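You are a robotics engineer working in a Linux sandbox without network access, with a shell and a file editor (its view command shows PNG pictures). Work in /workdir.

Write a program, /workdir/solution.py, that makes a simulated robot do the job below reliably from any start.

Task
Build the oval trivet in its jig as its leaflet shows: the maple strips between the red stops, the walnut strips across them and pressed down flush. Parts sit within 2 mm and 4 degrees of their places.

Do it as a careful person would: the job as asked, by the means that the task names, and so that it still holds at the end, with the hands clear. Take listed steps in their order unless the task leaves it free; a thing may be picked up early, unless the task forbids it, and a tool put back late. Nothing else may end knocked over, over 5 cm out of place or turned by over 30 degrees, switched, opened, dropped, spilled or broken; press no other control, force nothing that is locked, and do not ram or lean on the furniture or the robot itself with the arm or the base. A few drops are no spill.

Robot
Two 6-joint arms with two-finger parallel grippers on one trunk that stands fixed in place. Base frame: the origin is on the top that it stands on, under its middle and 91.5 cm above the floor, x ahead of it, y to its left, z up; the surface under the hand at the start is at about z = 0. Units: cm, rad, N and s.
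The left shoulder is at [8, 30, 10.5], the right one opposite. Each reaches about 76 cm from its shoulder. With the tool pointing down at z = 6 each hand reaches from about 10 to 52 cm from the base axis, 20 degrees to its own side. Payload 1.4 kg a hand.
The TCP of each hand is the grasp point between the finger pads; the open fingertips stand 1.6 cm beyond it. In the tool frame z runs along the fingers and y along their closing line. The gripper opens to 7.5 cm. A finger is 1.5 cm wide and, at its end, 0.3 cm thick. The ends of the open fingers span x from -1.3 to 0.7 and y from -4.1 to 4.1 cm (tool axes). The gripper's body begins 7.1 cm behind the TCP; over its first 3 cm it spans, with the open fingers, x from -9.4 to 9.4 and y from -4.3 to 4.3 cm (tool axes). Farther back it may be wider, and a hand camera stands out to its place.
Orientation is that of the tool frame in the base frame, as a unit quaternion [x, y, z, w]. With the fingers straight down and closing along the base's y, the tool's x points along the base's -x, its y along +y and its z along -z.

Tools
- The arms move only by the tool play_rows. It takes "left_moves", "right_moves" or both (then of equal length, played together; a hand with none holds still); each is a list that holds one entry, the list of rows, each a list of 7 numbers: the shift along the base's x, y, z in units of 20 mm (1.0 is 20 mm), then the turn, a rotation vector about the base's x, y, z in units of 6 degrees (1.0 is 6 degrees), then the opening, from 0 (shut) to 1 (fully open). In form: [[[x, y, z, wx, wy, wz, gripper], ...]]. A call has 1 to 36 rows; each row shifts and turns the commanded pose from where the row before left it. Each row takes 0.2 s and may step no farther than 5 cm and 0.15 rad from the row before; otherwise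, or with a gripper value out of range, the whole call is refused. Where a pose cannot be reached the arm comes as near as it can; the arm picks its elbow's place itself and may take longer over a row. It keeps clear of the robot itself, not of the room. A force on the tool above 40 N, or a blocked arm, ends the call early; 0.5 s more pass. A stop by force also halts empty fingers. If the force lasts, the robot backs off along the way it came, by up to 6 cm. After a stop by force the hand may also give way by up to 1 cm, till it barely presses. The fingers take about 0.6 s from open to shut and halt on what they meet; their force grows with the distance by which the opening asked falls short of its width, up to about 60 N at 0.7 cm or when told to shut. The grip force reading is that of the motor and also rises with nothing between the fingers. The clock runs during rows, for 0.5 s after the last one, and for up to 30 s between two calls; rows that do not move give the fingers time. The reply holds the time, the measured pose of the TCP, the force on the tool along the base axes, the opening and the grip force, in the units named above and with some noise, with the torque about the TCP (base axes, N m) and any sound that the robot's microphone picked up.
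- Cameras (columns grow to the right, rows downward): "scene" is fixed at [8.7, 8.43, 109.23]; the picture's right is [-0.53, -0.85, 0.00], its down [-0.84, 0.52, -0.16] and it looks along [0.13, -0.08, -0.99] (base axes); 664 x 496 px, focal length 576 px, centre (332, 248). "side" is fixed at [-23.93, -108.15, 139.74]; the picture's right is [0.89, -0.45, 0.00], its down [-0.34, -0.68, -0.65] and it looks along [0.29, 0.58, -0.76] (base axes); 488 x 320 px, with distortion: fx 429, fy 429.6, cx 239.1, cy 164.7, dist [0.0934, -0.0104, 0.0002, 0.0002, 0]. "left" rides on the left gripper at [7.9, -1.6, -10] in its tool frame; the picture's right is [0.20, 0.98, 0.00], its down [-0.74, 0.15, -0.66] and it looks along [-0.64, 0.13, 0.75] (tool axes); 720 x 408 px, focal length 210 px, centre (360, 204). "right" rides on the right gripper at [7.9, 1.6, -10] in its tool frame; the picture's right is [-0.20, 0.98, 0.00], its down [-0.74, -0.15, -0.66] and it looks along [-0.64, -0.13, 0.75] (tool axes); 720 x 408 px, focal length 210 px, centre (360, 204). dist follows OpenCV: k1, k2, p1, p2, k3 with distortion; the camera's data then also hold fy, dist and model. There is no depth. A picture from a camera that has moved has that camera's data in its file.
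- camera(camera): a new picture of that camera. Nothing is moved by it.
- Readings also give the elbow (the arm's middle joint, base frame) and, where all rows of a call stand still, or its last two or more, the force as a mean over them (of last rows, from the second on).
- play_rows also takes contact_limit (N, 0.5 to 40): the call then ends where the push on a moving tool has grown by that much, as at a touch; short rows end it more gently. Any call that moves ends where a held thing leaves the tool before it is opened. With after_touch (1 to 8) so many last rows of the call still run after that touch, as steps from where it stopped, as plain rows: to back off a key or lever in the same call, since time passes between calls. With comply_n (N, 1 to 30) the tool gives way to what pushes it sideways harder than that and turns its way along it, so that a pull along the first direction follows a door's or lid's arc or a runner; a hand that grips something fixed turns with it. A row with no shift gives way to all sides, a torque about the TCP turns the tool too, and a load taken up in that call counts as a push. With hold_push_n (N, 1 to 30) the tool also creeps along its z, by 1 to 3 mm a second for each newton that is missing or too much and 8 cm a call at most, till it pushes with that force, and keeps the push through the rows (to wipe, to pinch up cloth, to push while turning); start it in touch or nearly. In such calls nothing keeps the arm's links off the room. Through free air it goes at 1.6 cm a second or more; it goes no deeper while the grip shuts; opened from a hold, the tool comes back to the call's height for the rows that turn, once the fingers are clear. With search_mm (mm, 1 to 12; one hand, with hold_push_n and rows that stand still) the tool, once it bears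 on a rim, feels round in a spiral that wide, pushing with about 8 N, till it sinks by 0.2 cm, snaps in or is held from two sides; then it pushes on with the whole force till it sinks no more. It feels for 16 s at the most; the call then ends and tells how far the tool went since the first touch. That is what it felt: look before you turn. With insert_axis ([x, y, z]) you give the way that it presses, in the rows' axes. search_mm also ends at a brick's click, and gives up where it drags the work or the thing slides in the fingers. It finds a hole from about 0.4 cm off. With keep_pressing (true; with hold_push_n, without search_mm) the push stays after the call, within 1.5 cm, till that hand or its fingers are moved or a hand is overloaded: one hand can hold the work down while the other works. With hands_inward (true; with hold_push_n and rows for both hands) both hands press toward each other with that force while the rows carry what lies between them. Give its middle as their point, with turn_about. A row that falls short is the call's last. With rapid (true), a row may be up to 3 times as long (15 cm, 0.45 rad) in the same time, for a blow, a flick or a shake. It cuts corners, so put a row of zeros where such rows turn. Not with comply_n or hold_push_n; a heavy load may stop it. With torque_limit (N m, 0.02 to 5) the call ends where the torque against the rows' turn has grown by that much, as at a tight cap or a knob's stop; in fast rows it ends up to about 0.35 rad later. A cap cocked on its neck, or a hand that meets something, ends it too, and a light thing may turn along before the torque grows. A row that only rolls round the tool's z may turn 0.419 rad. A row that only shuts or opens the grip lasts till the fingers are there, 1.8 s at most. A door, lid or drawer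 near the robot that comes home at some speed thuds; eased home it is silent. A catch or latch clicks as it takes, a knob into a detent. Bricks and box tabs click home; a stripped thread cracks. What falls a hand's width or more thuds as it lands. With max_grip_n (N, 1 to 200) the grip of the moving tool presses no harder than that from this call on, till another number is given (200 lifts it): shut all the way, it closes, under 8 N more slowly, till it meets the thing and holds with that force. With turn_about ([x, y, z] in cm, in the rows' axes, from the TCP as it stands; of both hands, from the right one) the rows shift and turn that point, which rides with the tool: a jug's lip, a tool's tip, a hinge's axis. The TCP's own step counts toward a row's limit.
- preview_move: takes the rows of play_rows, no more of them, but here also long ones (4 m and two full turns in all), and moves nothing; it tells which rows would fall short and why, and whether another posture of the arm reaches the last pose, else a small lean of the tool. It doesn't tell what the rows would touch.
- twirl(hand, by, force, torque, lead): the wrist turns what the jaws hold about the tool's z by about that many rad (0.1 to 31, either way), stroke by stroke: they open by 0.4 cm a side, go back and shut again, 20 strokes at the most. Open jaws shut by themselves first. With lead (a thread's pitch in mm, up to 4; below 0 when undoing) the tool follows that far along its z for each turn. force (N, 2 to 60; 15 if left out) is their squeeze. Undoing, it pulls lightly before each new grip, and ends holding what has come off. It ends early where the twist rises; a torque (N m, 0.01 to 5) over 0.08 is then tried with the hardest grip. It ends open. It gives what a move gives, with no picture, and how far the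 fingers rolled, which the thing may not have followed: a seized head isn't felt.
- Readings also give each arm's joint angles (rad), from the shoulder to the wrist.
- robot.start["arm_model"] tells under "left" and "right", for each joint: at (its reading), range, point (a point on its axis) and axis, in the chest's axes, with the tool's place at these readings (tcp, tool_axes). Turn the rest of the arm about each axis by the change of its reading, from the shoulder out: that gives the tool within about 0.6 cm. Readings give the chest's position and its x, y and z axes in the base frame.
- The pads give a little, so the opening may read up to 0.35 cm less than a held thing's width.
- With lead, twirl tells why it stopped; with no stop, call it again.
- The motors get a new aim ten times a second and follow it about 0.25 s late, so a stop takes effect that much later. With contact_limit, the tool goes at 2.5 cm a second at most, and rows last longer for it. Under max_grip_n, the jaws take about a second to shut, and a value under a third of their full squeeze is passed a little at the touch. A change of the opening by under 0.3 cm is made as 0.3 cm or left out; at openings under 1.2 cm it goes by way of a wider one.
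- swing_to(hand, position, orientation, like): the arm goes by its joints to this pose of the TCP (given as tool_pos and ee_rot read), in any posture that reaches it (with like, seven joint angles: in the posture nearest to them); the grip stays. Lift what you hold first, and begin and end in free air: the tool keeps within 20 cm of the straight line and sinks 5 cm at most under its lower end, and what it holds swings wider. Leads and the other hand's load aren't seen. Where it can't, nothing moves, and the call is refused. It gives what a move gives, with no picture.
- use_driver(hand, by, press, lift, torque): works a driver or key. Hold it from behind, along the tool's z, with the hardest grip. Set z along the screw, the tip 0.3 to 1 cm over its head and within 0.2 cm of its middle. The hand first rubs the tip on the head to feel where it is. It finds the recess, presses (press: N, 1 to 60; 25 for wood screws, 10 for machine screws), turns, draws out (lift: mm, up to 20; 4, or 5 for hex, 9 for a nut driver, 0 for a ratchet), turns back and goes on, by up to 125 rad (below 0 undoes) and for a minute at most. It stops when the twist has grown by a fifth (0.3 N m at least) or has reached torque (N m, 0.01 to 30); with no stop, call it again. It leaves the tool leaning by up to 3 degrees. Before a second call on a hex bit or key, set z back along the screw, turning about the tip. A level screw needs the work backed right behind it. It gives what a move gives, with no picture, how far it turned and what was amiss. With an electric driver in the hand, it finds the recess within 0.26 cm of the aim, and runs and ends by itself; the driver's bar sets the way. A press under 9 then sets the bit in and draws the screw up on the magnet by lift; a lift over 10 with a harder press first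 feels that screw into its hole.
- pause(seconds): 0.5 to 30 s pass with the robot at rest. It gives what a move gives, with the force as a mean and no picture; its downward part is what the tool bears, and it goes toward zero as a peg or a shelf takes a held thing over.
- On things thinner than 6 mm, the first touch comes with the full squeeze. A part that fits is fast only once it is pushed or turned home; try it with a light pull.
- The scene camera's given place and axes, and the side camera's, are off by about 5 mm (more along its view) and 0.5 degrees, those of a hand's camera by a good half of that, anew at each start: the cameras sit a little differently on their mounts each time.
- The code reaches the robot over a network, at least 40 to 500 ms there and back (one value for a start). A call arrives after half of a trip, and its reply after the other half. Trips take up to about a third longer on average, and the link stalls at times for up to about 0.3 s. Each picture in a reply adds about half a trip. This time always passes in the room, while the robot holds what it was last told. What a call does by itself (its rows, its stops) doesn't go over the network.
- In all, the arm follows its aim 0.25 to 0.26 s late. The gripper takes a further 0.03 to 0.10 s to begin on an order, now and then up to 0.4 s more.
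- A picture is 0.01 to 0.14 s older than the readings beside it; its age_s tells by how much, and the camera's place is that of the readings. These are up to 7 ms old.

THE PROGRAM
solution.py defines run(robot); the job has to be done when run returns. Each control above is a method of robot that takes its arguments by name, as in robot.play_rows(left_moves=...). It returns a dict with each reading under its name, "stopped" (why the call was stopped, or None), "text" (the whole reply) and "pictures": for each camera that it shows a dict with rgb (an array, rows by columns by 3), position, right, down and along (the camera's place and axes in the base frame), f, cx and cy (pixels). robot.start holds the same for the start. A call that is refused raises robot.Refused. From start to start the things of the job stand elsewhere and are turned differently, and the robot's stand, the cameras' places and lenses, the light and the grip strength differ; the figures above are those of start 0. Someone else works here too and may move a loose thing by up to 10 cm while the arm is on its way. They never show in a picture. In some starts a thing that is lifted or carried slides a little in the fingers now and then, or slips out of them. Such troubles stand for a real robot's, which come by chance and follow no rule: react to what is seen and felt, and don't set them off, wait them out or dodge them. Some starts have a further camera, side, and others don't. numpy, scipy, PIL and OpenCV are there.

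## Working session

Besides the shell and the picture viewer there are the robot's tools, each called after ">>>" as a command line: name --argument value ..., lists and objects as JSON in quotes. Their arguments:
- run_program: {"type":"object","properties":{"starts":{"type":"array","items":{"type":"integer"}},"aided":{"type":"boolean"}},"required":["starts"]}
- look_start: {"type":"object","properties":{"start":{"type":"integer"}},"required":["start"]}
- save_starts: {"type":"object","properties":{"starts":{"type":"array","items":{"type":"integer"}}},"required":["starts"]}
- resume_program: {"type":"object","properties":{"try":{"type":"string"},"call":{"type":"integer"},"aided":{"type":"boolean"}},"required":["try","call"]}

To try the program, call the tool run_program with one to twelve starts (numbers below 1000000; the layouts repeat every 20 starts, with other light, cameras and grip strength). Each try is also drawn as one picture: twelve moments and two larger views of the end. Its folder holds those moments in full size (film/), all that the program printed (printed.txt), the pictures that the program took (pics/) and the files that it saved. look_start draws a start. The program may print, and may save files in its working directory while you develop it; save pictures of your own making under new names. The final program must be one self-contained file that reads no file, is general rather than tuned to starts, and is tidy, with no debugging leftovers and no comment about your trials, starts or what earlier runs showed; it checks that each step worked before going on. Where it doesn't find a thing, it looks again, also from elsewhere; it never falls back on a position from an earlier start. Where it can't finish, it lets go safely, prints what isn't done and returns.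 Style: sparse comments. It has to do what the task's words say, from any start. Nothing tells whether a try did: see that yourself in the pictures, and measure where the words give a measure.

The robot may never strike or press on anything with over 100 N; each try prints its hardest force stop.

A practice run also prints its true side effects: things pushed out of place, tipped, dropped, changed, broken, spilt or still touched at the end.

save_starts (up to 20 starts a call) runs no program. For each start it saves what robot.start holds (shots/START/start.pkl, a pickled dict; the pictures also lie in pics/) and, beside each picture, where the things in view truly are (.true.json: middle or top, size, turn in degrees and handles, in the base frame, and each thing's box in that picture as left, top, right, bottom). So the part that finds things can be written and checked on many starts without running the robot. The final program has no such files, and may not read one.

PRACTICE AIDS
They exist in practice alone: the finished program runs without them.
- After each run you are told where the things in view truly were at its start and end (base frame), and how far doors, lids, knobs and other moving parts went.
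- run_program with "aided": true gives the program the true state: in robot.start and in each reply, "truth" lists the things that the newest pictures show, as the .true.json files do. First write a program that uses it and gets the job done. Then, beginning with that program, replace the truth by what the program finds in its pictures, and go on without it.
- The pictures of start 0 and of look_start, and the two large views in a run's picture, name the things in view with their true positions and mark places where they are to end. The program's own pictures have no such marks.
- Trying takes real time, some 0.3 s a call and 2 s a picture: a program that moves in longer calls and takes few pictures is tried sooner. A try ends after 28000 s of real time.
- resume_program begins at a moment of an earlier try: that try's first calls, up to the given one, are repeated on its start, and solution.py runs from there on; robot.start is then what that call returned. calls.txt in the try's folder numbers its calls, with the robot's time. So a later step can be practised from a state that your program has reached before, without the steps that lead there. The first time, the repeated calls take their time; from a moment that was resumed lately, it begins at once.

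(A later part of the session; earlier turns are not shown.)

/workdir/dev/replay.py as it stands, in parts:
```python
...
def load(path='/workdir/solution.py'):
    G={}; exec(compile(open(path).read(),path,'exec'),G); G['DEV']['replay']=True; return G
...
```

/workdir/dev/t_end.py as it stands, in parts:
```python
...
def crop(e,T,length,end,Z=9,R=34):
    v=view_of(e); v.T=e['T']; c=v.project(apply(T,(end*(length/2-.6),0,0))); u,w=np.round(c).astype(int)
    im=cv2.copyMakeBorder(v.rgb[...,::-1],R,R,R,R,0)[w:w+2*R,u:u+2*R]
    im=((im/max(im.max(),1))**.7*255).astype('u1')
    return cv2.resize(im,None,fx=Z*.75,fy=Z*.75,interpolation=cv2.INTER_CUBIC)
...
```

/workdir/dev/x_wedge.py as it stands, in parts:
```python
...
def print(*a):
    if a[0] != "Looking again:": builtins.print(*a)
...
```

View /workdir/runs/030_start606/film.png

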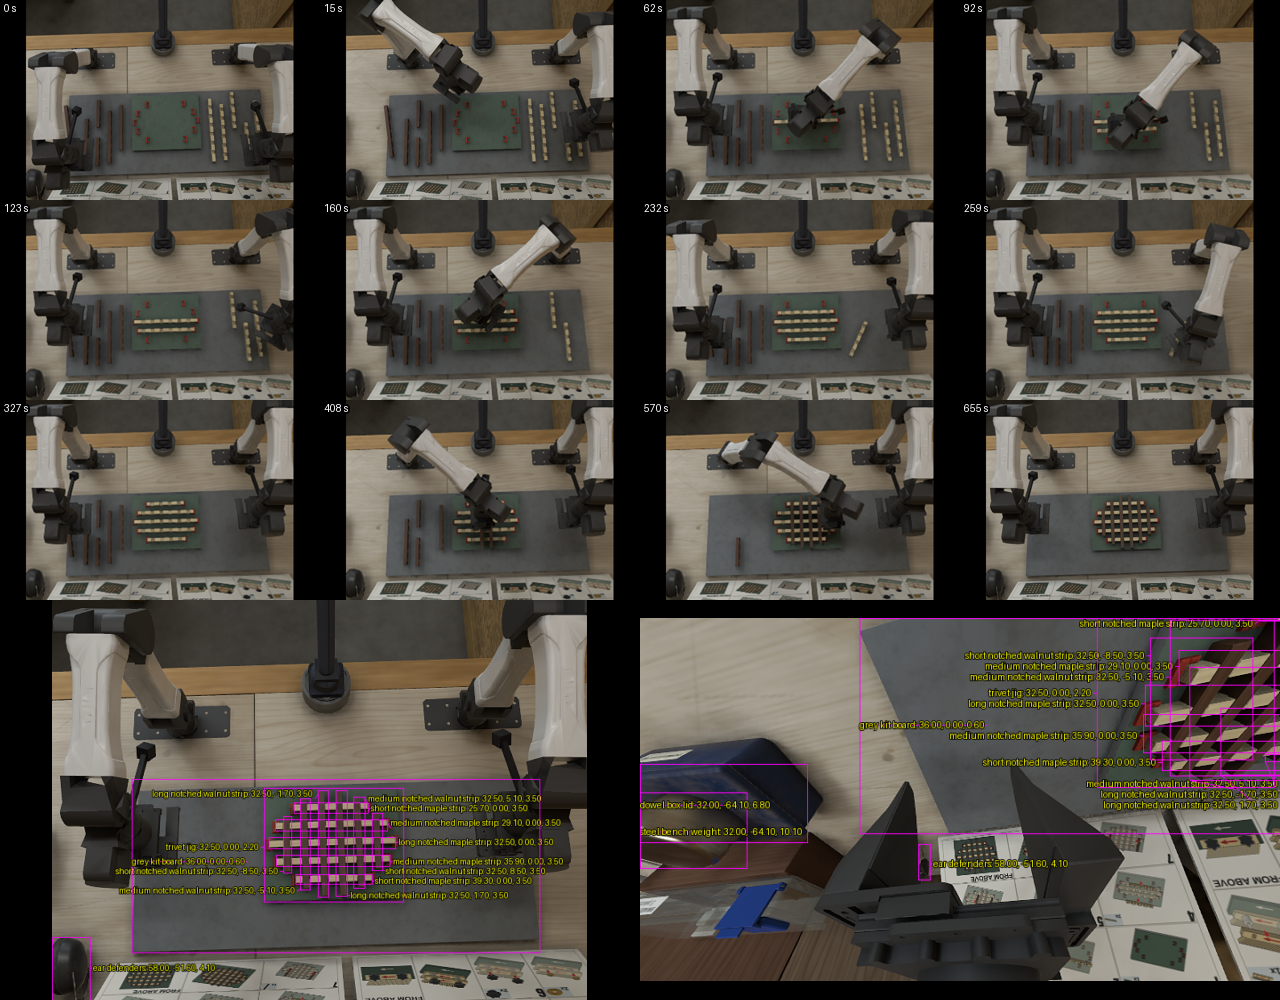

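>>> run_program --starts '[610,611,612,613,614,615,616,617,618,619]' --aided false

```text
start 610: the program ran to its end; ended at 703 s after 314 calls; force stops 0; side effects: none; picture: runs/031_start610/film.png
truly, at the start (base frame, cm): short notched maple strip middle [23.8, 16.0, 2.1], turned 0.0 degrees; medium notched maple strip middle [31.0, 24.8, 2.1], turned 0.0 degrees; long notched maple strip middle [31.0, 7.2, 2.1], turned 0.0 degrees; medium notched maple strip middle [32.0, 11.6, 2.1], turned 0.0 degrees; short notched maple strip middle [36.0, 20.4, 2.1], turned 0.0 degrees; short notched walnut strip middle [23.5, -36.0, 2.1], turned 0.0 degrees; medium notched walnut strip middle [29.0, -27.2, 2.1], turned 0.0 degrees; long notched walnut strip middle [31.0, -44.8, 2.1], turned 0.0 degrees; long notched walnut strip middle [32.5, -31.6, 2.1], turned 0.0 degrees; medium notched walnut strip middle [34.0, -40.4, 2.1], turned 0.0 degrees; short notched walnut strip middle [38.0, -36.0, 2.1], turned 0.0 degrees; trivet leaflet middle [57.8, -31.7, 13.3], turned -90.0 degrees; featherboard leaflet middle [58.1, 14.0, 13.3], turned -90.0 degrees; grey kit board middle [31.0, -10.0, 0.6], turned -90.0 degrees; trivet jig middle [27.5, -10.0, 2.2], turned -90.0 degrees; ear defenders middle [53.0, -61.6, 4.1], turned -90.0 degrees
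truly, at the end (base frame, cm): short notched maple strip middle [34.3, -10.0, 3.5], turned -90.0 degrees; medium notched maple strip middle [24.1, -10.0, 3.5], turned -90.0 degrees; long notched maple strip middle [27.5, -10.0, 3.5], turned -90.0 degrees; medium notched maple strip middle [30.9, -10.0, 3.5], turned -90.0 degrees; short notched maple strip middle [20.7, -10.0, 3.5], turned -90.0 degrees; short notched walnut strip middle [27.5, -1.5, 3.5], turned 0.0 degrees; medium notched walnut strip middle [27.5, -4.9, 3.5], turned 0.0 degrees; long notched walnut strip middle [27.5, -11.7, 3.5], turned 0.0 degrees; long notched walnut strip middle [27.5, -8.3, 3.5], turned 0.0 degrees; medium notched walnut strip middle [27.5, -15.1, 3.5], turned 0.0 degrees; short notched walnut strip middle [27.6, -18.5, 3.5], turned 0.0 degrees; trivet jig middle [27.5, -10.0, 2.2], turned -90.0 degrees; grey kit board middle [31.0, -10.0, 0.6], turned -90.0 degrees; trivet leaflet middle [57.8, -31.7, 13.3], turned -90.0 degrees; featherboard leaflet middle [58.1, 14.0, 13.3], turned -90.0 degrees; ear defenders middle [53.0, -61.6, 4.1], turned -90.0 degrees
Looking again: the strip has moved

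start 611: the program ran to its end; ended at 598 s after 278 calls; force stops 0; side effects: none; picture: runs/031_start611/film.png
truly, at the start (base frame, cm): short notched maple strip middle [23.8, 21.0, 2.1], turned 0.0 degrees; medium notched maple strip middle [31.0, 29.8, 2.1], turned 0.0 degrees; long notched maple strip middle [31.0, 12.2, 2.1], turned 0.0 degrees; medium notched maple strip middle [32.0, 16.6, 2.1], turned 0.0 degrees; short notched maple strip middle [36.0, 25.4, 2.1], turned 0.0 degrees; short notched walnut strip middle [23.5, -31.0, 2.1], turned 0.0 degrees; medium notched walnut strip middle [29.0, -22.2, 2.1], turned 0.0 degrees; long notched walnut strip middle [31.5, -44.4, 1.9], turned -29.0 degrees; long notched walnut strip middle [32.5, -26.6, 2.1], turned 0.0 degrees; medium notched walnut strip middle [34.0, -35.4, 2.1], turned 0.0 degrees; short notched walnut strip middle [38.0, -31.0, 2.1], turned 0.0 degrees; trivet leaflet middle [58.4, -27.0, 13.3], turned -91.0 degrees; featherboard leaflet middle [58.1, 19.0, 13.3], turned -90.0 degrees; grey kit board middle [31.0, -5.0, 0.6], turned -90.0 degrees; trivet jig middle [27.5, -5.0, 2.2], turned -90.0 degrees; ear defenders middle [53.0, -56.6, 4.1], turned -90.0 degrees
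truly, at the end (base frame, cm): short notched maple strip middle [34.3, -5.0, 3.5], turned -90.0 degrees; medium notched maple strip middle [24.1, -5.0, 3.5], turned -90.0 degrees; long notched maple strip middle [27.5, -5.0, 3.5], turned -90.0 degrees; medium notched maple strip middle [30.9, -5.0, 3.5], turned -90.0 degrees; short notched maple strip middle [20.7, -5.0, 3.5], turned -90.0 degrees; short notched walnut strip middle [27.5, 3.5, 3.5], turned 0.0 degrees; medium notched walnut strip middle [27.5, 0.1, 3.5], turned 0.0 degrees; long notched walnut strip middle [27.5, -6.7, 3.5], turned 0.0 degrees; long notched walnut strip middle [27.5, -3.3, 3.5], turned 0.0 degrees; medium notched walnut strip middle [27.5, -10.1, 3.5], turned 0.0 degrees; short notched walnut strip middle [27.5, -13.5, 3.5], turned 0.0 degrees; trivet jig middle [27.5, -5.0, 2.2], turned -90.0 degrees; grey kit board middle [31.0, -5.0, 0.6], turned -90.0 degrees; trivet leaflet middle [58.4, -27.0, 13.3], turned -91.0 degrees; featherboard leaflet middle [58.1, 19.0, 13.3], turned -90.0 degrees; ear defenders middle [53.0, -56.6, 4.1], turned -90.0 degrees

start 612: the program ran to its end; ended at 743 s after 347 calls; force stops 0; side effects: none; picture: runs/031_start612/film.png
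truly, at the start (base frame, cm): short notched maple strip middle [28.8, 26.0, 2.1], turned 0.0 degrees; medium notched maple strip middle [36.0, 34.8, 2.1], turned 0.0 degrees; long notched maple strip middle [36.0, 17.2, 2.1], turned 0.0 degrees; medium notched maple strip middle [37.0, 21.6, 2.1], turned 0.0 degrees; short notched maple strip middle [41.0, 30.4, 2.1], turned 0.0 degrees; short notched walnut strip middle [28.5, -26.0, 2.1], turned 0.0 degrees; medium notched walnut strip middle [34.0, -17.2, 2.1], turned 0.0 degrees; long notched walnut strip middle [34.4, -39.9, 0.6], turned 178.0 degrees; long notched walnut strip middle [37.5, -21.6, 2.1], turned 0.0 degrees; medium notched walnut strip middle [39.0, -30.4, 2.1], turned 0.0 degrees; short notched walnut strip middle [43.0, -26.0, 2.1], turned 0.0 degrees; featherboard leaflet middle [63.1, 24.0, 13.3], turned -90.0 degrees; trivet leaflet middle [63.0, -20.9, 13.3], turned -90.0 degrees; ear defenders middle [58.0, -51.6, 4.1], turned -90.0 degrees; grey kit board middle [36.0, 0.0, 0.6], turned -90.0 degrees; trivet jig middle [32.5, 0.0, 2.2], turned -90.0 degrees
truly, at the end (base frame, cm): short notched maple strip middle [39.3, 0.0, 3.5], turned -90.0 degrees; medium notched maple strip middle [29.1, 0.0, 3.5], turned -90.0 degrees; long notched maple strip middle [32.5, 0.0, 3.5], turned -90.0 degrees; medium notched maple strip middle [35.9, 0.0, 3.5], turned -90.0 degrees; short notched maple strip middle [25.7, 0.0, 3.5], turned -90.0 degrees; short notched walnut strip middle [32.5, 8.5, 3.5], turned 0.0 degrees; medium notched walnut strip middle [32.5, 5.1, 3.5], turned 0.0 degrees; long notched walnut strip middle [32.5, -1.7, 3.5], turned -180.0 degrees; long notched walnut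 strip middle [32.5, 1.7, 3.5], turned 0.0 degrees; medium notched walnut strip middle [32.5, -5.1, 3.5], turned 0.0 degrees; short notched walnut strip middle [32.5, -8.5, 3.5], turned 0.0 degrees; trivet jig middle [32.5, 0.0, 2.2], turned -90.0 degrees; grey kit board middle [36.0, 0.0, 0.6], turned -90.0 degrees; featherboard leaflet middle [63.1, 24.0, 13.3], turned -90.0 degrees; trivet leaflet middle [63.0, -20.9, 13.3], turned -90.0 degrees; ear defenders middle [58.0, -51.6, 4.1], turned -90.0 degrees
truly, parts that move: fixings box latch turns from 0 (shut) to 100 (open) degrees: 0 at the start, 0 to 0 on the way, 0 at the end

start 613: the program ran to its end; ended at 635 s after 306 calls; force stops 0; side effects: none; picture: runs/031_start613/film.png
truly, at the start (base frame, cm): short notched maple strip middle [27.4, 25.5, 2.1], turned 0.0 degrees; medium notched maple strip middle [36.0, 34.8, 2.1], turned 0.0 degrees; long notched maple strip middle [36.0, 17.2, 2.1], turned 0.0 degrees; medium notched maple strip middle [37.0, 21.6, 2.1], turned 0.0 degrees; short notched maple strip middle [41.0, 30.4, 2.1], turned 0.0 degrees; short notched walnut strip middle [28.5, -26.0, 2.1], turned 0.0 degrees; medium notched walnut strip middle [34.0, -17.2, 2.1], turned 0.0 degrees; long notched walnut strip middle [36.0, -34.8, 2.1], turned 0.0 degrees; long notched walnut strip middle [37.5, -21.6, 2.1], turned 0.0 degrees; medium notched walnut strip middle [39.0, -30.4, 2.1], turned 0.0 degrees; short notched walnut strip middle [43.0, -26.0, 2.1], turned 0.0 degrees; featherboard leaflet middle [63.1, 24.0, 13.3], turned -90.0 degrees; trivet leaflet middle [63.4, -20.2, 13.3], turned -92.0 degrees; ear defenders middle [58.0, -51.6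, 4.1], turned -90.0 degrees; grey kit board middle [36.0, 0.0, 0.6], turned -90.0 degrees; trivet jig middle [32.5, 0.0, 2.2], turned -90.0 degrees
truly, at the end (base frame, cm): short notched maple strip middle [39.3, 0.0, 3.5], turned -90.0 degrees; medium notched maple strip middle [29.1, 0.0, 3.5], turned -90.0 degrees; long notched maple strip middle [32.5, 0.0, 3.5], turned -90.0 degrees; medium notched maple strip middle [35.9, 0.0, 3.5], turned -90.0 degrees; short notched maple strip middle [25.7, 0.0, 3.5], turned -90.0 degrees; short notched walnut strip middle [32.5, 8.5, 3.5], turned 0.0 degrees; medium notched walnut strip middle [32.5, 5.1, 3.5], turned 0.0 degrees; long notched walnut strip middle [32.5, -1.7, 3.5], turned 0.0 degrees; long notched walnut strip middle [32.5, 1.7, 3.5], turned 0.0 degrees; medium notched walnut strip middle [32.5, -5.1, 3.5], turned 0.0 degrees; short notched walnut strip middle [32.5, -8.5, 3.5], turned 0.0 degrees; trivet jig middle [32.5, 0.0, 2.2], turned -90.0 degrees; grey kit board middle [36.0, 0.0, 0.6], turned -90.0 degrees; featherboard leaflet middle [63.1, 24.0, 13.3], turned -90.0 degrees; ear defenders middle [58.0, -51.6, 4.1], turned -90.0 degrees; steel bench weight middle [32.0, -64.1, 10.1], turned -90.0 degrees

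start 614: the program ran to its end; ended at 565 s after 286 calls; force stops 0; side effects: none; picture: runs/031_start614/film.png
truly, at the start (base frame, cm): short notched maple strip middle [28.8, 21.0, 2.1], turned 0.0 degrees; medium notched maple strip middle [36.0, 29.8, 2.1], turned 0.0 degrees; long notched maple strip middle [36.0, 12.2, 2.1], turned 0.0 degrees; medium notched maple strip middle [37.0, 16.6, 2.1], turned 0.0 degrees; short notched maple strip middle [41.0, 25.4, 2.1], turned 0.0 degrees; short notched walnut strip middle [28.5, -31.0, 2.1], turned 0.0 degrees; medium notched walnut strip middle [34.0, -22.2, 2.1], turned 0.0 degrees; long notched walnut strip middle [36.0, -39.8, 2.1], turned 0.0 degrees; long notched walnut strip middle [37.5, -26.6, 2.1], turned 0.0 degrees; medium notched walnut strip middle [39.0, -35.4, 2.1], turned 0.0 degrees; short notched walnut strip middle [43.0, -31.0, 2.1], turned 0.0 degrees; trivet leaflet middle [63.1, -25.0, 13.3], turned -90.0 degrees; featherboard leaflet middle [63.1, 19.0, 13.3], turned -90.0 degrees; grey kit board middle [36.0, -5.0, 0.6], turned -90.0 degrees; trivet jig middle [32.5, -5.0, 2.2], turned -90.0 degrees; ear defenders middle [58.0, -56.6, 4.1], turned -90.0 degrees
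truly, at the end (base frame, cm): short notched maple strip middle [39.3, -5.0, 3.5], turned -90.0 degrees; medium notched maple strip middle [29.1, -5.0, 3.5], turned -90.0 degrees; long notched maple strip middle [32.5, -5.0, 3.5], turned -90.0 degrees; medium notched maple strip middle [35.9, -5.0, 3.5], turned -90.0 degrees; short notched maple strip middle [25.7, -5.0, 3.5], turned -90.0 degrees; short notched walnut strip middle [32.5, 3.5, 3.5], turned 0.0 degrees; medium notched walnut strip middle [32.5, 0.1, 3.5], turned 0.0 degrees; long notched walnut strip middle [32.5, -6.7, 3.5], turned 0.0 degrees; long notched walnut strip middle [32.5, -3.3, 3.5], turned 0.0 degrees; medium notched walnut strip middle [32.5, -10.1, 3.5], turned 0.0 degrees; short notched walnut strip middle [32.5, -13.5, 3.5], turned 0.0 degrees; trivet jig middle [32.5, -5.0, 2.2], turned -90.0 degrees; grey kit board middle [36.0, -5.0, 0.6], turned -90.0 degrees; trivet leaflet middle [63.1, -25.0, 13.3], turned -90.0 degrees; featherboard leaflet middle [63.1, 19.0, 13.3], turned -90.0 degrees; ear defenders middle [58.0, -56.6, 4.1], turned -90.0 degrees
Looking again: the strip has moved

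start 615: the program ran to its end; ended at 604 s after 304 calls; force stops 0; side effects: none; picture: runs/031_start615/film.png
truly, at the start (base frame, cm): short notched maple strip middle [23.8, 21.0, 2.1], turned 0.0 degrees; medium notched maple strip middle [31.0, 29.8, 2.1], turned 0.0 degrees; long notched maple strip middle [31.0, 12.2, 2.1], turned 0.0 degrees; medium notched maple strip middle [32.0, 16.6, 2.1], turned 0.0 degrees; short notched maple strip middle [36.0, 25.4, 2.1], turned 0.0 degrees; short notched walnut strip middle [23.5, -31.0, 2.1], turned 0.0 degrees; medium notched walnut strip middle [29.0, -22.2, 2.1], turned 0.0 degrees; long notched walnut strip middle [31.0, -39.8, 2.1], turned 0.0 degrees; long notched walnut strip middle [32.5, -26.6, 2.1], turned 0.0 degrees; medium notched walnut strip middle [34.0, -35.4, 2.1], turned 0.0 degrees; short notched walnut strip middle [38.0, -31.0, 2.1], turned 0.0 degrees; trivet leaflet middle [58.1, -25.0, 13.3], turned -90.0 degrees; featherboard leaflet middle [58.1, 19.0, 13.3], turned -90.0 degrees; grey kit board middle [31.0, -5.0, 0.6], turned -90.0 degrees; trivet jig middle [27.5, -5.0, 2.2], turned -90.0 degrees; ear defenders middle [53.0, -56.6, 4.1], turned -90.0 degrees
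truly, at the end (base frame, cm): short notched maple strip middle [34.3, -5.0, 3.5], turned -90.0 degrees; medium notched maple strip middle [24.1, -5.0, 3.5], turned -90.0 degrees; long notched maple strip middle [27.5, -5.0, 3.5], turned -90.0 degrees; medium notched maple strip middle [30.9, -5.0, 3.5], turned -90.0 degrees; short notched maple strip middle [20.7, -5.0, 3.5], turned -90.0 degrees; short notched walnut strip middle [27.5, 3.5, 3.5], turned 0.0 degrees; medium notched walnut strip middle [27.5, 0.1, 3.5], turned 0.0 degrees; long notched walnut strip middle [27.5, -6.7, 3.5], turned 0.0 degrees; long notched walnut strip middle [27.5, -3.3, 3.5], turned 0.0 degrees; medium notched walnut strip middle [27.5, -10.1, 3.5], turned 0.0 degrees; short notched walnut strip middle [27.5, -13.5, 3.5], turned 0.0 degrees; trivet jig middle [27.5, -5.0, 2.2], turned -90.0 degrees; grey kit board middle [31.0, -5.0, 0.6], turned -90.0 degrees; trivet leaflet middle [58.1, -25.0, 13.3], turned -90.0 degrees; featherboard leaflet middle [58.1, 19.0, 13.3], turned -90.0 degrees; ear defenders middle [53.0, -56.6, 4.1], turned -90.0 degrees

start 616: the program ran to its end; ended at 757 s after 375 calls; force stops 0; side effects: none; picture: runs/031_start616/film.png
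truly, at the start (base frame, cm): short notched maple strip middle [28.8, 21.0, 2.1], turned 0.0 degrees; medium notched maple strip middle [36.0, 29.8, 2.1], turned 0.0 degrees; long notched maple strip middle [36.0, 12.2, 2.1], turned 0.0 degrees; medium notched maple strip middle [37.0, 16.6, 2.1], turned 0.0 degrees; short notched maple strip middle [41.0, 25.4, 2.1], turned 0.0 degrees; short notched walnut strip middle [28.5, -31.0, 2.1], turned 0.0 degrees; medium notched walnut strip middle [34.0, -22.2, 2.1], turned 0.0 degrees; long notched walnut strip middle [36.0, -39.8, 2.1], turned 0.0 degrees; long notched walnut strip middle [37.5, -26.6, 2.1], turned 0.0 degrees; medium notched walnut strip middle [39.0, -35.4, 2.1], turned 0.0 degrees; short notched walnut strip middle [43.0, -31.0, 2.1], turned 0.0 degrees; trivet leaflet middle [63.1, -25.0, 13.3], turned -90.0 degrees; featherboard leaflet middle [63.1, 19.0, 13.3], turned -90.0 degrees; grey kit board middle [36.0, -5.0, 0.6], turned -90.0 degrees; trivet jig middle [32.5, -5.0, 2.2], turned -90.0 degrees; ear defenders middle [58.0, -56.6, 4.1], turned -90.0 degrees
truly, at the end (base frame, cm): short notched maple strip middle [39.3, -5.0, 3.5], turned -90.0 degrees; medium notched maple strip middle [29.1, -5.0, 3.5], turned -90.0 degrees; long notched maple strip middle [32.5, -5.0, 3.5], turned -90.0 degrees; medium notched maple strip middle [35.9, -5.0, 3.5], turned -90.0 degrees; short notched maple strip middle [25.7, -5.0, 3.5], turned -90.0 degrees; short notched walnut strip middle [32.5, 3.5, 3.5], turned 0.0 degrees; medium notched walnut strip middle [32.5, 0.1, 3.5], turned 0.0 degrees; long notched walnut strip middle [32.5, -6.7, 3.5], turned 0.0 degrees; long notched walnut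 strip middle [32.5, -3.3, 3.5], turned 0.0 degrees; medium notched walnut strip middle [32.5, -10.1, 3.5], turned 0.0 degrees; short notched walnut strip middle [32.6, -13.5, 3.5], turned 0.0 degrees; trivet jig middle [32.5, -5.0, 2.2], turned -90.0 degrees; grey kit board middle [36.0, -5.0, 0.6], turned -90.0 degrees; trivet leaflet middle [63.1, -25.0, 13.3], turned -90.0 degrees; featherboard leaflet middle [63.1, 19.0, 13.3], turned -90.0 degrees; ear defenders middle [58.0, -56.6, 4.1], turned -90.0 degrees
Looking again: stopped in row 6 (right hand): the held thing left the tool; the commanded pose is now the measured one
Looking again: out of reach

start 617: the program ran to its end; ended at 578 s after 288 calls; force stops 0; side effects: none; picture: runs/031_start617/film.png
truly, at the start (base frame, cm): short notched maple strip middle [23.8, 21.0, 2.1], turned 0.0 degrees; medium notched maple strip middle [31.0, 29.8, 2.1], turned 0.0 degrees; long notched maple strip middle [31.0, 12.2, 2.1], turned 0.0 degrees; medium notched maple strip middle [32.0, 16.6, 2.1], turned 0.0 degrees; short notched maple strip middle [36.0, 25.4, 2.1], turned 0.0 degrees; short notched walnut strip middle [23.5, -31.0, 2.1], turned 0.0 degrees; medium notched walnut strip middle [29.0, -22.2, 2.1], turned 0.0 degrees; long notched walnut strip middle [31.0, -39.8, 2.1], turned 0.0 degrees; long notched walnut strip middle [32.5, -26.6, 2.1], turned 0.0 degrees; medium notched walnut strip middle [34.0, -35.4, 2.1], turned 0.0 degrees; short notched walnut strip middle [38.0, -31.0, 2.1], turned 0.0 degrees; trivet leaflet middle [58.1, -25.0, 13.3], turned -90.0 degrees; featherboard leaflet middle [58.1, 19.0, 13.3], turned -90.0 degrees; grey kit board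 middle [31.0, -5.0, 0.6], turned -90.0 degrees; trivet jig middle [27.5, -5.0, 2.2], turned -90.0 degrees; ear defenders middle [53.0, -56.6, 4.1], turned -90.0 degrees
truly, at the end (base frame, cm): short notched maple strip middle [34.3, -5.0, 3.5], turned -90.0 degrees; medium notched maple strip middle [24.1, -5.0, 3.5], turned -90.0 degrees; long notched maple strip middle [27.5, -5.0, 3.5], turned -90.0 degrees; medium notched maple strip middle [30.9, -5.0, 3.5], turned -90.0 degrees; short notched maple strip middle [20.7, -5.0, 3.5], turned -90.0 degrees; short notched walnut strip middle [27.5, 3.5, 3.5], turned 0.0 degrees; medium notched walnut strip middle [27.5, 0.1, 3.5], turned 0.0 degrees; long notched walnut strip middle [27.5, -6.7, 3.5], turned 0.0 degrees; long notched walnut strip middle [27.5, -3.3, 3.5], turned 0.0 degrees; medium notched walnut strip middle [27.5, -10.1, 3.5], turned 0.0 degrees; short notched walnut strip middle [27.5, -13.5, 3.5], turned 0.0 degrees; trivet jig middle [27.5, -5.0, 2.2], turned -90.0 degrees; trivet leaflet middle [58.1, -25.0, 13.3], turned -90.0 degrees; grey kit board middle [31.0, -5.0, 0.6], turned -90.0 degrees; featherboard leaflet middle [58.1, 19.0, 13.3], turned -90.0 degrees; ear defenders middle [53.0, -56.6, 4.1], turned -90.0 degrees

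start 618: the program ran to its end; ended at 841 s after 387 calls; force stops 0; side effects: none; picture: runs/031_start618/film.png
truly, at the start (base frame, cm): short notched maple strip middle [23.8, 21.0, 2.1], turned 0.0 degrees; medium notched maple strip middle [31.0, 29.8, 2.1], turned 0.0 degrees; long notched maple strip middle [31.0, 12.2, 2.1], turned 0.0 degrees; medium notched maple strip middle [32.0, 16.6, 2.1], turned 0.0 degrees; short notched maple strip middle [36.0, 25.4, 2.1], turned 0.0 degrees; short notched walnut strip middle [23.5, -31.0, 2.1], turned 0.0 degrees; medium notched walnut strip middle [29.0, -22.2, 2.1], turned 0.0 degrees; long notched walnut strip middle [31.0, -39.8, 2.1], turned 0.0 degrees; long notched walnut strip middle [32.5, -26.6, 2.1], turned 0.0 degrees; medium notched walnut strip middle [34.0, -35.4, 2.1], turned 0.0 degrees; short notched walnut strip middle [38.0, -31.0, 2.1], turned 0.0 degrees; trivet leaflet middle [58.1, -25.0, 13.3], turned -90.0 degrees; featherboard leaflet middle [58.1, 19.0, 13.3], turned -90.0 degrees; grey kit board middle [31.0, -5.0, 0.6], turned -90.0 degrees; trivet jig middle [27.5, -5.0, 2.2], turned -90.0 degrees; ear defenders middle [53.0, -56.6, 4.1], turned -90.0 degrees
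truly, at the end (base frame, cm): short notched maple strip middle [34.3, -5.0, 3.5], turned -90.0 degrees; medium notched maple strip middle [24.1, -5.0, 3.5], turned -90.0 degrees; long notched maple strip middle [27.5, -5.0, 3.5], turned -90.0 degrees; medium notched maple strip middle [30.9, -5.0, 3.5], turned -90.0 degrees; short notched maple strip middle [20.7, -5.0, 3.5], turned -90.0 degrees; short notched walnut strip middle [27.5, 3.5, 3.5], turned 0.0 degrees; medium notched walnut strip middle [27.5, 0.1, 3.5], turned 0.0 degrees; long notched walnut strip middle [27.5, -6.7, 3.5], turned 0.0 degrees; long notched walnut strip middle [27.5, -3.3, 3.5], turned 0.0 degrees; medium notched walnut strip middle [27.5, -10.1, 3.5], turned 0.0 degrees; short notched walnut strip middle [27.6, -13.5, 3.5], turned 0.0 degrees; trivet jig middle [27.5, -5.0, 2.2], turned -90.0 degrees; grey kit board middle [31.0, -5.0, 0.6], turned -90.0 degrees; trivet leaflet middle [58.1, -25.0, 13.3], turned -90.0 degrees; featherboard leaflet middle [58.1, 19.0, 13.3], turned -90.0 degrees; ear defenders middle [53.0, -56.6, 4.1], turned -90.0 degrees
Looking again: the strip won't go in

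start 619: the program ran to its end; ended at 862 s after 412 calls; force stops 0; side effects: none; picture: runs/031_start619/film.png
truly, at the start (base frame, cm): short notched maple strip middle [23.8, 21.0, 2.1], turned 0.0 degrees; medium notched maple strip middle [31.0, 29.8, 2.1], turned 0.0 degrees; long notched maple strip middle [31.0, 12.2, 2.1], turned 0.0 degrees; medium notched maple strip middle [32.0, 16.6, 2.1], turned 0.0 degrees; short notched maple strip middle [36.0, 25.4, 2.1], turned 0.0 degrees; short notched walnut strip middle [23.5, -31.0, 2.1], turned 0.0 degrees; medium notched walnut strip middle [29.0, -22.2, 2.1], turned 0.0 degrees; long notched walnut strip middle [31.0, -39.8, 2.1], turned 0.0 degrees; long notched walnut strip middle [32.5, -26.6, 2.1], turned 0.0 degrees; medium notched walnut strip middle [34.0, -35.4, 2.1], turned 0.0 degrees; short notched walnut strip middle [38.0, -31.0, 2.1], turned 0.0 degrees; trivet leaflet middle [58.1, -25.0, 13.3], turned -90.0 degrees; featherboard leaflet middle [58.1, 19.0, 13.3], turned -90.0 degrees; grey kit board middle [31.0, -5.0, 0.6], turned -90.0 degrees; trivet jig middle [27.5, -5.0, 2.2], turned -90.0 degrees; ear defenders middle [53.0, -56.6, 4.1], turned -90.0 degrees
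truly, at the end (base frame, cm): short notched maple strip middle [34.3, -5.0, 3.5], turned -90.0 degrees; medium notched maple strip middle [24.1, -5.0, 3.5], turned -90.0 degrees; long notched maple strip middle [27.5, -5.0, 3.5], turned -90.0 degrees; medium notched maple strip middle [30.9, -5.0, 3.5], turned -90.0 degrees; short notched maple strip middle [20.7, -5.0, 3.5], turned -90.0 degrees; short notched walnut strip middle [27.5, -13.5, 3.5], turned 0.0 degrees; medium notched walnut strip middle [27.5, 0.1, 3.5], turned 0.0 degrees; long notched walnut strip middle [27.5, -6.7, 3.5], turned 180.0 degrees; long notched walnut strip middle [27.5, -3.3, 3.5], turned 0.0 degrees; medium notched walnut strip middle [27.5, -10.1, 3.5], turned 180.0 degrees; short notched walnut strip middle [27.5, 3.5, 3.5], turned 0.0 degrees; trivet jig middle [27.5, -5.0, 2.2], turned -90.0 degrees; grey kit board middle [31.0, -5.0, 0.6], turned -90.0 degrees; trivet leaflet middle [58.1, -25.0, 13.3], turned -90.0 degrees; featherboard leaflet middle [58.1, 19.0, 13.3], turned -90.0 degrees; ear defenders middle [53.0, -56.6, 4.1], turned -90.0 degrees
Looking again: stopped in row 24 (right hand): the held thing left the tool; the commanded pose is now the measured one
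```

View /workdir/runs/031_start616/film.png

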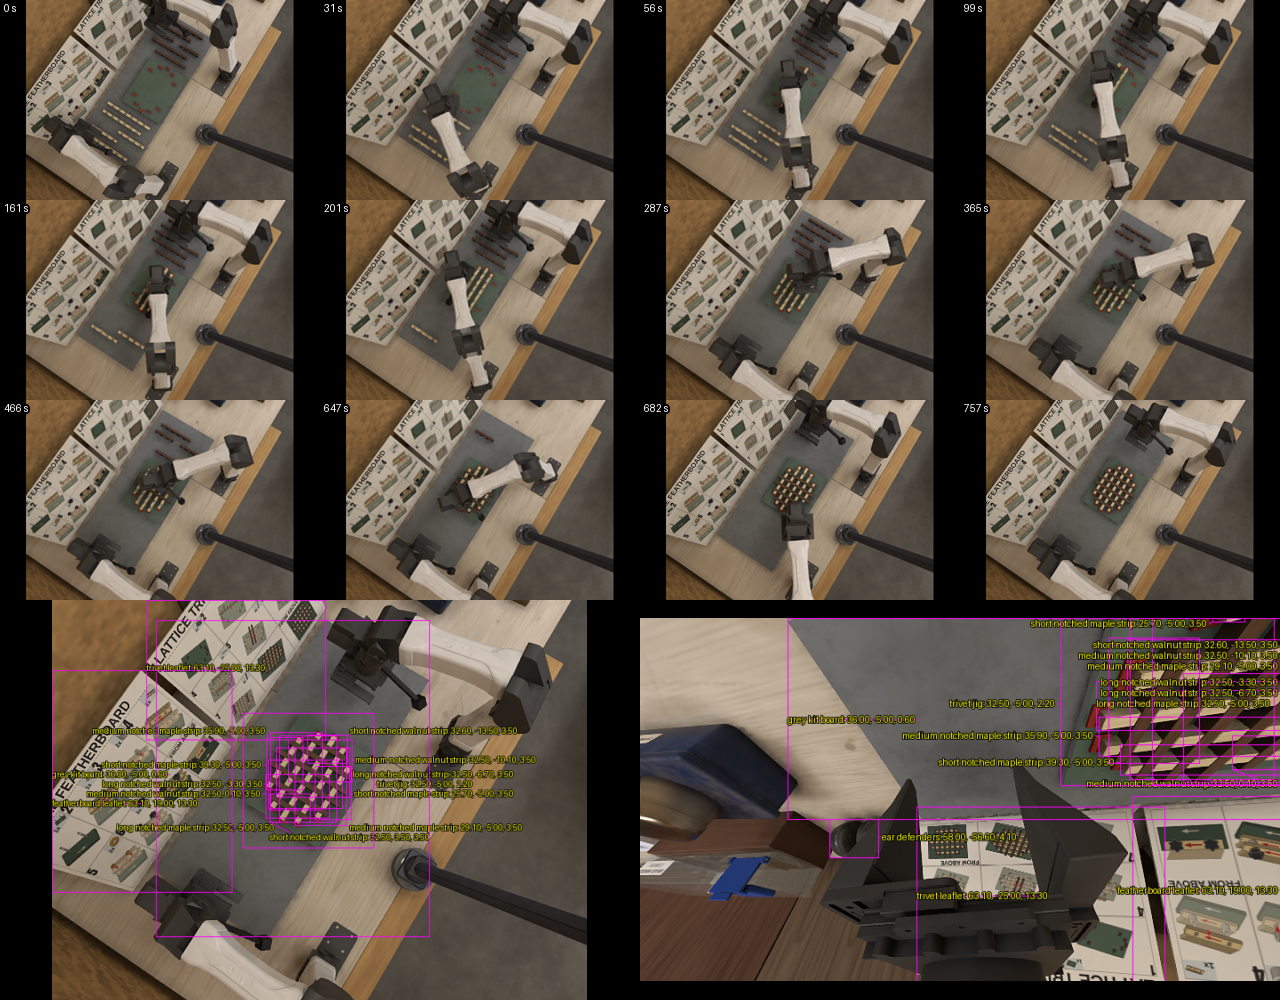

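View /workdir/runs/031_start618/film.png

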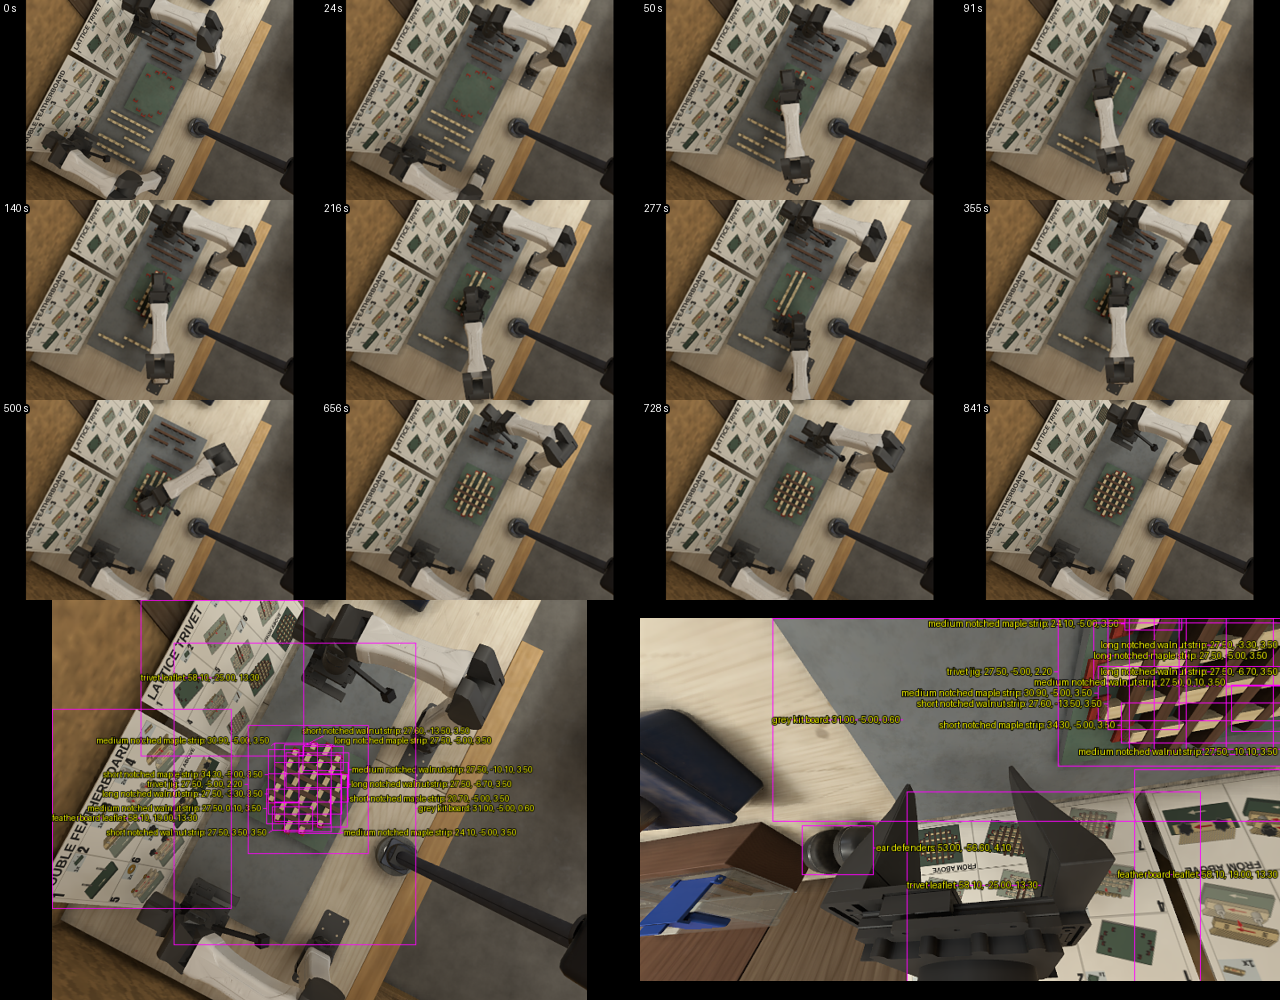

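View /workdir/runs/031_start619/film.png

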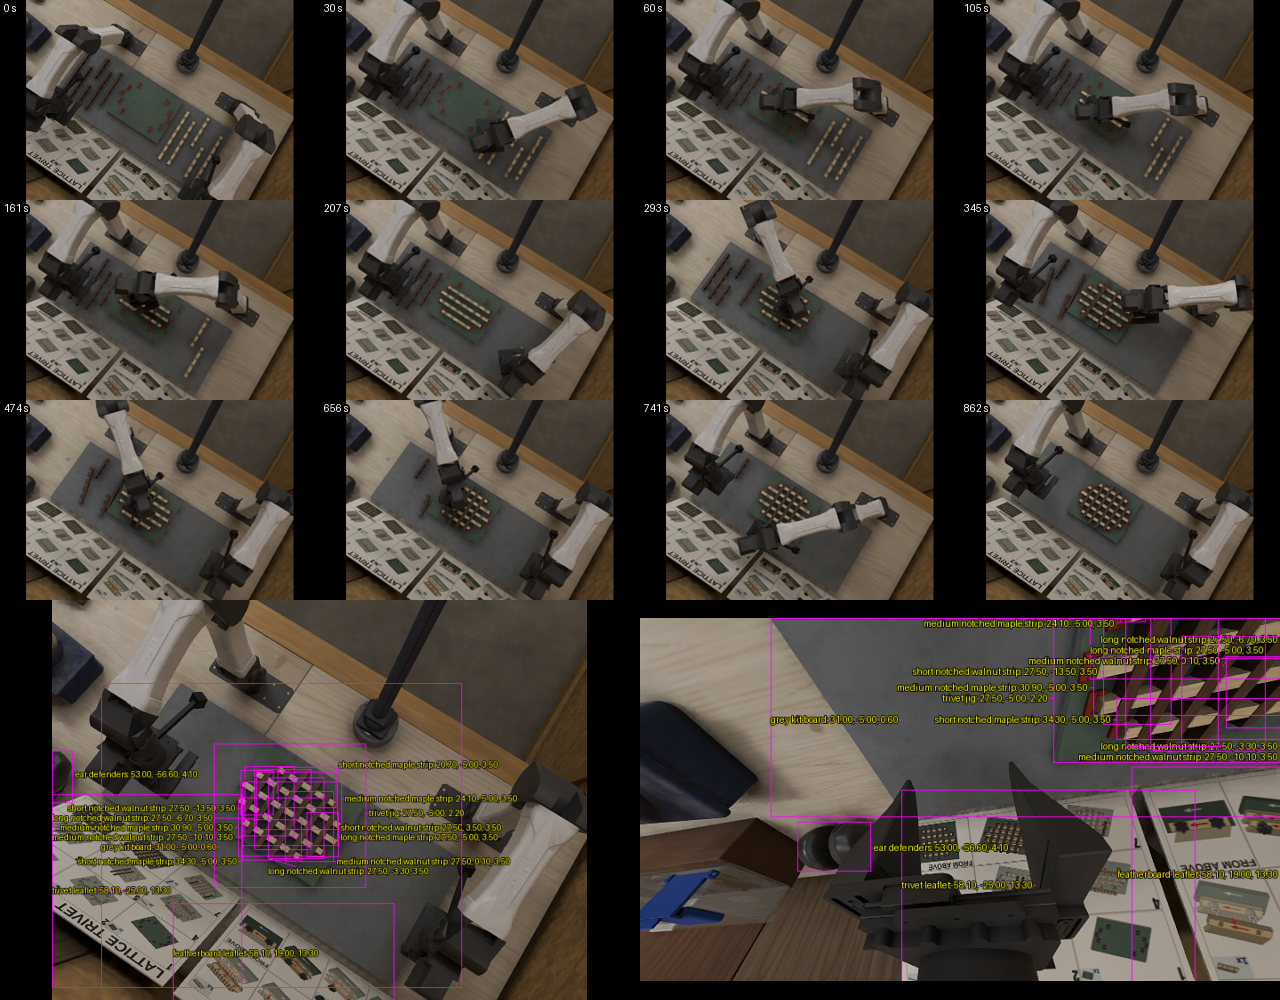

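```bash
cd /workdir && md5sum solution.py runs/031_start619/solution.py runs/030_start600/solution.py && for d in runs/030_start60* runs/031_start61*; do echo "== $d"; cat $d/printed.txt; done; grep -nE "open\(|pickle|truth|np\.load|imread|imwrite|\.save\(" solution.py | head
```

```text
a394eeba6f18e437ed79922a64da8bf0  solution.py
a394eeba6f18e437ed79922a64da8bf0  runs/031_start619/solution.py
a394eeba6f18e437ed79922a64da8bf0  runs/030_start600/solution.py
== runs/030_start600
Looking again: the strip has moved
== runs/030_start601
== runs/030_start602
== runs/030_start603
== runs/030_start604
== runs/030_start605
Looking again: the strip has moved
== runs/030_start606
Looking again: stopped in row 16 (left hand): the held thing left the tool; the commanded pose is now the measured one
== runs/030_start607
== runs/030_start608
Looking again: the strip is not where it was seen
== runs/030_start609
== runs/031_start610
Looking again: the strip has moved
== runs/031_start611
== runs/031_start612
== runs/031_start613
== runs/031_start614
Looking again: the strip has moved
== runs/031_start615
== runs/031_start616
Looking again: stopped in row 6 (right hand): the held thing left the tool; the commanded pose is now the measured one
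Looking again: out of reach
== runs/031_start617
== runs/031_start618
Looking again: the strip won't go in
== runs/031_start619
Looking again: stopped in row 24 (right hand): the held thing left the tool; the commanded pose is now the measured one
```

```bash
cd /workdir && ls runs/031_start619/film; grep -n -i "camera" runs/031_start619/calls.txt | grep -i scene | head -40 | cut -c1-140; ls runs/031_start619/pics | grep scene | grep png | tr '\n' ' '; echo; awk 'NR>=125 && NR<=160' runs/031_start619/calls.txt | cut -c1-150
```

```text
00_0s.png
01_30s.png
02_60s.png
03_105s.png
04_161s.png
05_207s.png
06_293s.png
07_345s.png
08_474s.png
09_656s.png
10_741s.png
11_862s.png
000_scene.png 003_scene.png 006_scene.png 010_scene.png 204_scene.png 207_scene.png 210_scene.png 
125 246.6 s camera
126 248.0 s play_rows
127 249.6 s play_rows
128 251.5 s play_rows
129 254.9 s play_rows
130 255.2 s camera
131 257.8 s play_rows
132 257.9 s camera
133 262.3 s play_rows
134 265.5 s play_rows
135 265.6 s camera
136 269.6 s play_rows
137 269.7 s camera
138 275.3 s play_rows
139 275.4 s camera
140 277.7 s play_rows
141 277.8 s camera
142 279.7 s play_rows
143 284.3 s play_rows
144 284.4 s camera
145 286.9 s play_rows
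146 287.0 s camera
147 289.6 s play_rows
148 289.7 s camera
149 291.1 s play_rows
150 292.7 s play_rows
151 294.7 s play_rows
152 298.5 s play_rows
153 298.6 s camera
154 302.9 s play_rows
155 302.9 s camera
156 305.6 s play_rows
157 307.2 s play_rows
158 310.6 s play_rows
159 310.6 s camera
160 317.5 s play_rows
```

```bash
cd /workdir && python3 - <<'E'
from PIL import Image
d='runs/031_start619/'
ims=[Image.open(d+p).convert('RGB') for p in ('film/06_293s.png','pics/204_scene.png','film/08_474s.png')]
print([i.size for i in ims])
out=Image.new('RGB',(1500,500))
for k,i in enumerate(ims):
    w,h=i.size
    c=i.crop((int(.08*w),int(.2*h),int(.08*w)+int(.6*h),int(.8*h))).resize((500,500),Image.LANCZOS)
    c=c.point(lambda v:min(255,int(v*1.7)))
    out.paste(c,(500*k,0))
out.save('dev/view_619.png')
E
```

```text
[(640, 400), (664, 496), (640, 400)]
```

View /workdir/dev/view_619.png

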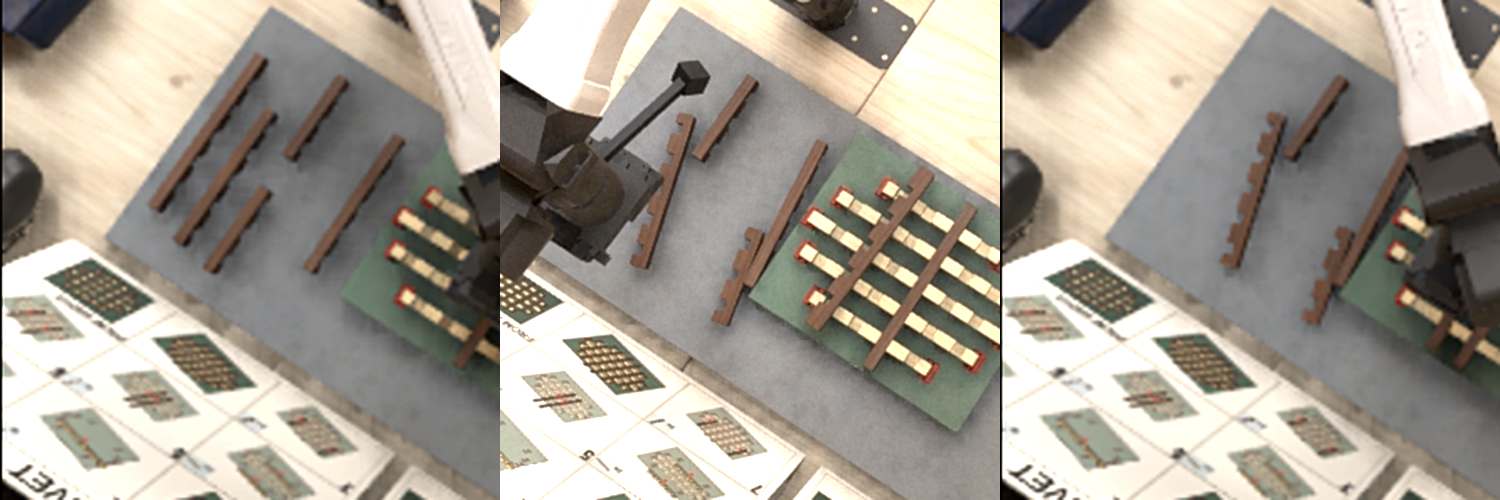

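```bash
cd /workdir && awk 'NR>=156 && NR<=175' runs/031_start619/calls.txt | cut -c1-150; ls runs/031_start619/pics | grep png | awk -F_ '$1>=185 && $1<=212' | tr '\n' ' '; for f in runs/031_start619/pics/19[0-9]_right.json runs/031_start619/pics/20[0-9]_right.json; do python3 -c "
import json,sys
j=json.load(open('$f')); print('$f', {k:j[k] for k in j if k in ('position','t','age_s')})"; done; grep -n "^def \|^class \|    def " src/5*.py src/6_job.py
```

```text
156 305.6 s play_rows
157 307.2 s play_rows
158 310.6 s play_rows
159 310.6 s camera
160 317.5 s play_rows
161 317.6 s camera
162 322.7 s play_rows
163 322.7 s camera
164 325.1 s play_rows
165 325.1 s camera
166 326.8 s play_rows
167 326.9 s camera
168 328.7 s play_rows
169 333.9 s play_rows
170 335.2 s play_rows
171 338.8 s play_rows
172 340.2 s play_rows
173 340.3 s camera
174 341.7 s play_rows
175 345.2 s play_rows
189_right.png 191_right.png 193_right.png 195_right.png 197_right.png 204_scene.png 207_scene.png 210_scene.png runs/031_start619/pics/191_right.json {'position': [24.59, -31.21, 17.52], 'age_s': 0.106}
runs/031_start619/pics/193_right.json {'position': [17.12, -39.47, 12.65], 'age_s': 0.11}
runs/031_start619/pics/195_right.json {'position': [17.02, -39.7, 10.14], 'age_s': 0.12}
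runs/031_start619/pics/197_right.json {'position': [17.15, -39.84, 10.32], 'age_s': 0.105}
src/5_eyes.py:3:class Watch(Bench):
src/5_eyes.py:6:    def __init__(self, robot):
src/5_eyes.py:12:    def rest(self, arm, inward=0.0, radius=24):
src/5_eyes.py:17:    def nearest(self, strip):
src/5_eyes.py:22:    def travel(self, arm, T, opening=None):
src/5_eyes.py:28:    def park(self, arm):
src/5_eyes.py:33:    def use(self, arm):
src/5_eyes.py:43:    def hidden(self, view):
src/5_eyes.py:54:    def scene_view(self, stance):
src/5_eyes.py:64:    def locate_jig(self, views):
src/5_eyes.py:82:    def calibrate_scene(self, views, view, T):
src/5_eyes.py:96:    def seek_jig(self):
src/5_eyes.py:105:    def hand_views(self):
src/5_eyes.py:123:    def survey(self, views):
src/5_eyes.py:159:    def survey_scene(self, stances):
src/5_eyes.py:170:    def models(self, arm):
src/5_eyes.py:181:    def align(self, view, bodies, spread, coarse):
src/5_eyes.py:189:    def look(self, arm, at=None):
src/5_eyes.py:224:    def track_held(self, arm, view, body, models):
src/5_eyes.py:236:    def calibrate(self, arm):
src/5_eyes.py:266:    def viewpoints(self, strip, arms, height, turns):
src/5_eyes.py:277:    def observe(self, strip, arms, height=6.0, turns=(55, 35, 80, 0), unlike=()):
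src/5_eyes.py:290:    def guesses(self, strip, goal, views):
src/5_eyes.py:310:    def inspect(self, strip, goal):
src/5_eyes.py:338:    def seek_on_lattice(self, length):
src/6_job.py:10:class Job(Watch):
src/6_job.py:11:    def __init__(self, robot):
src/6_job.py:15:    def grips(self, strip, leans=(20, 10, 0, 30)):
src/6_job.py:30:    def facing(self, arm, tool, goal):
src/6_job.py:37:    def take(self, strip, grip, least_match=0.35):
src/6_job.py:66:    def carry(self, arm, T):
src/6_job.py:74:    def look_held(self, arm):
src/6_job.py:79:    def release(self, arm, room):
src/6_job.py:88:    def parking(self, arm):
src/6_job.py:108:    def put_down(self, arm):
src/6_job.py:118:    def meeting(self, strip, grip):
src/6_job.py:132:    def turn_over(self, strip):
src/6_job.py:163:    def receive(self, arm, strip, along):
src/6_job.py:181:    def shift(self, strip):
src/6_job.py:188:    def touch(self, arms, spot, depth, slide=0.0):
src/6_job.py:204:    def make_room(self, strip):
src/6_job.py:215:    def steer(self, arm, goal):
src/6_job.py:222:    def hover(self, arm, goal):
src/6_job.py:230:    def lay(self, arm, goal):
src/6_job.py:253:    def press(self, arm, strip, goal):
src/6_job.py:260:    def sits(self, strip, step, height=0.3):
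src/6_job.py:265:    def fetch(self, strip, step):
src/6_job.py:275:    def advance(self, step):
src/6_job.py:307:    def audit(self):
src/6_job.py:326:    def recover(self):
src/6_job.py:343:    def build(self):
src/6_job.py:368:    def withdraw(self):
src/6_job.py:380:def run(robot):Traceback (most recent call last):
  File "<string>", line 3, in <module>
    j=json.load(open('runs/031_start619/pics/20[0-9]_right.json')); print('runs/031_start619/pics/20[0-9]_right.json', {k:j[k] for k in j if k in ('position','t','age_s')})
                ~~~~^^^^^^^^^^^^^^^^^^^^^^^^^^^^^^^^^^^^^^^^^^^^^
FileNotFoundError: [Errno 2] No such file or directory: 'runs/031_start619/pics/20[0-9]_right.json'
```

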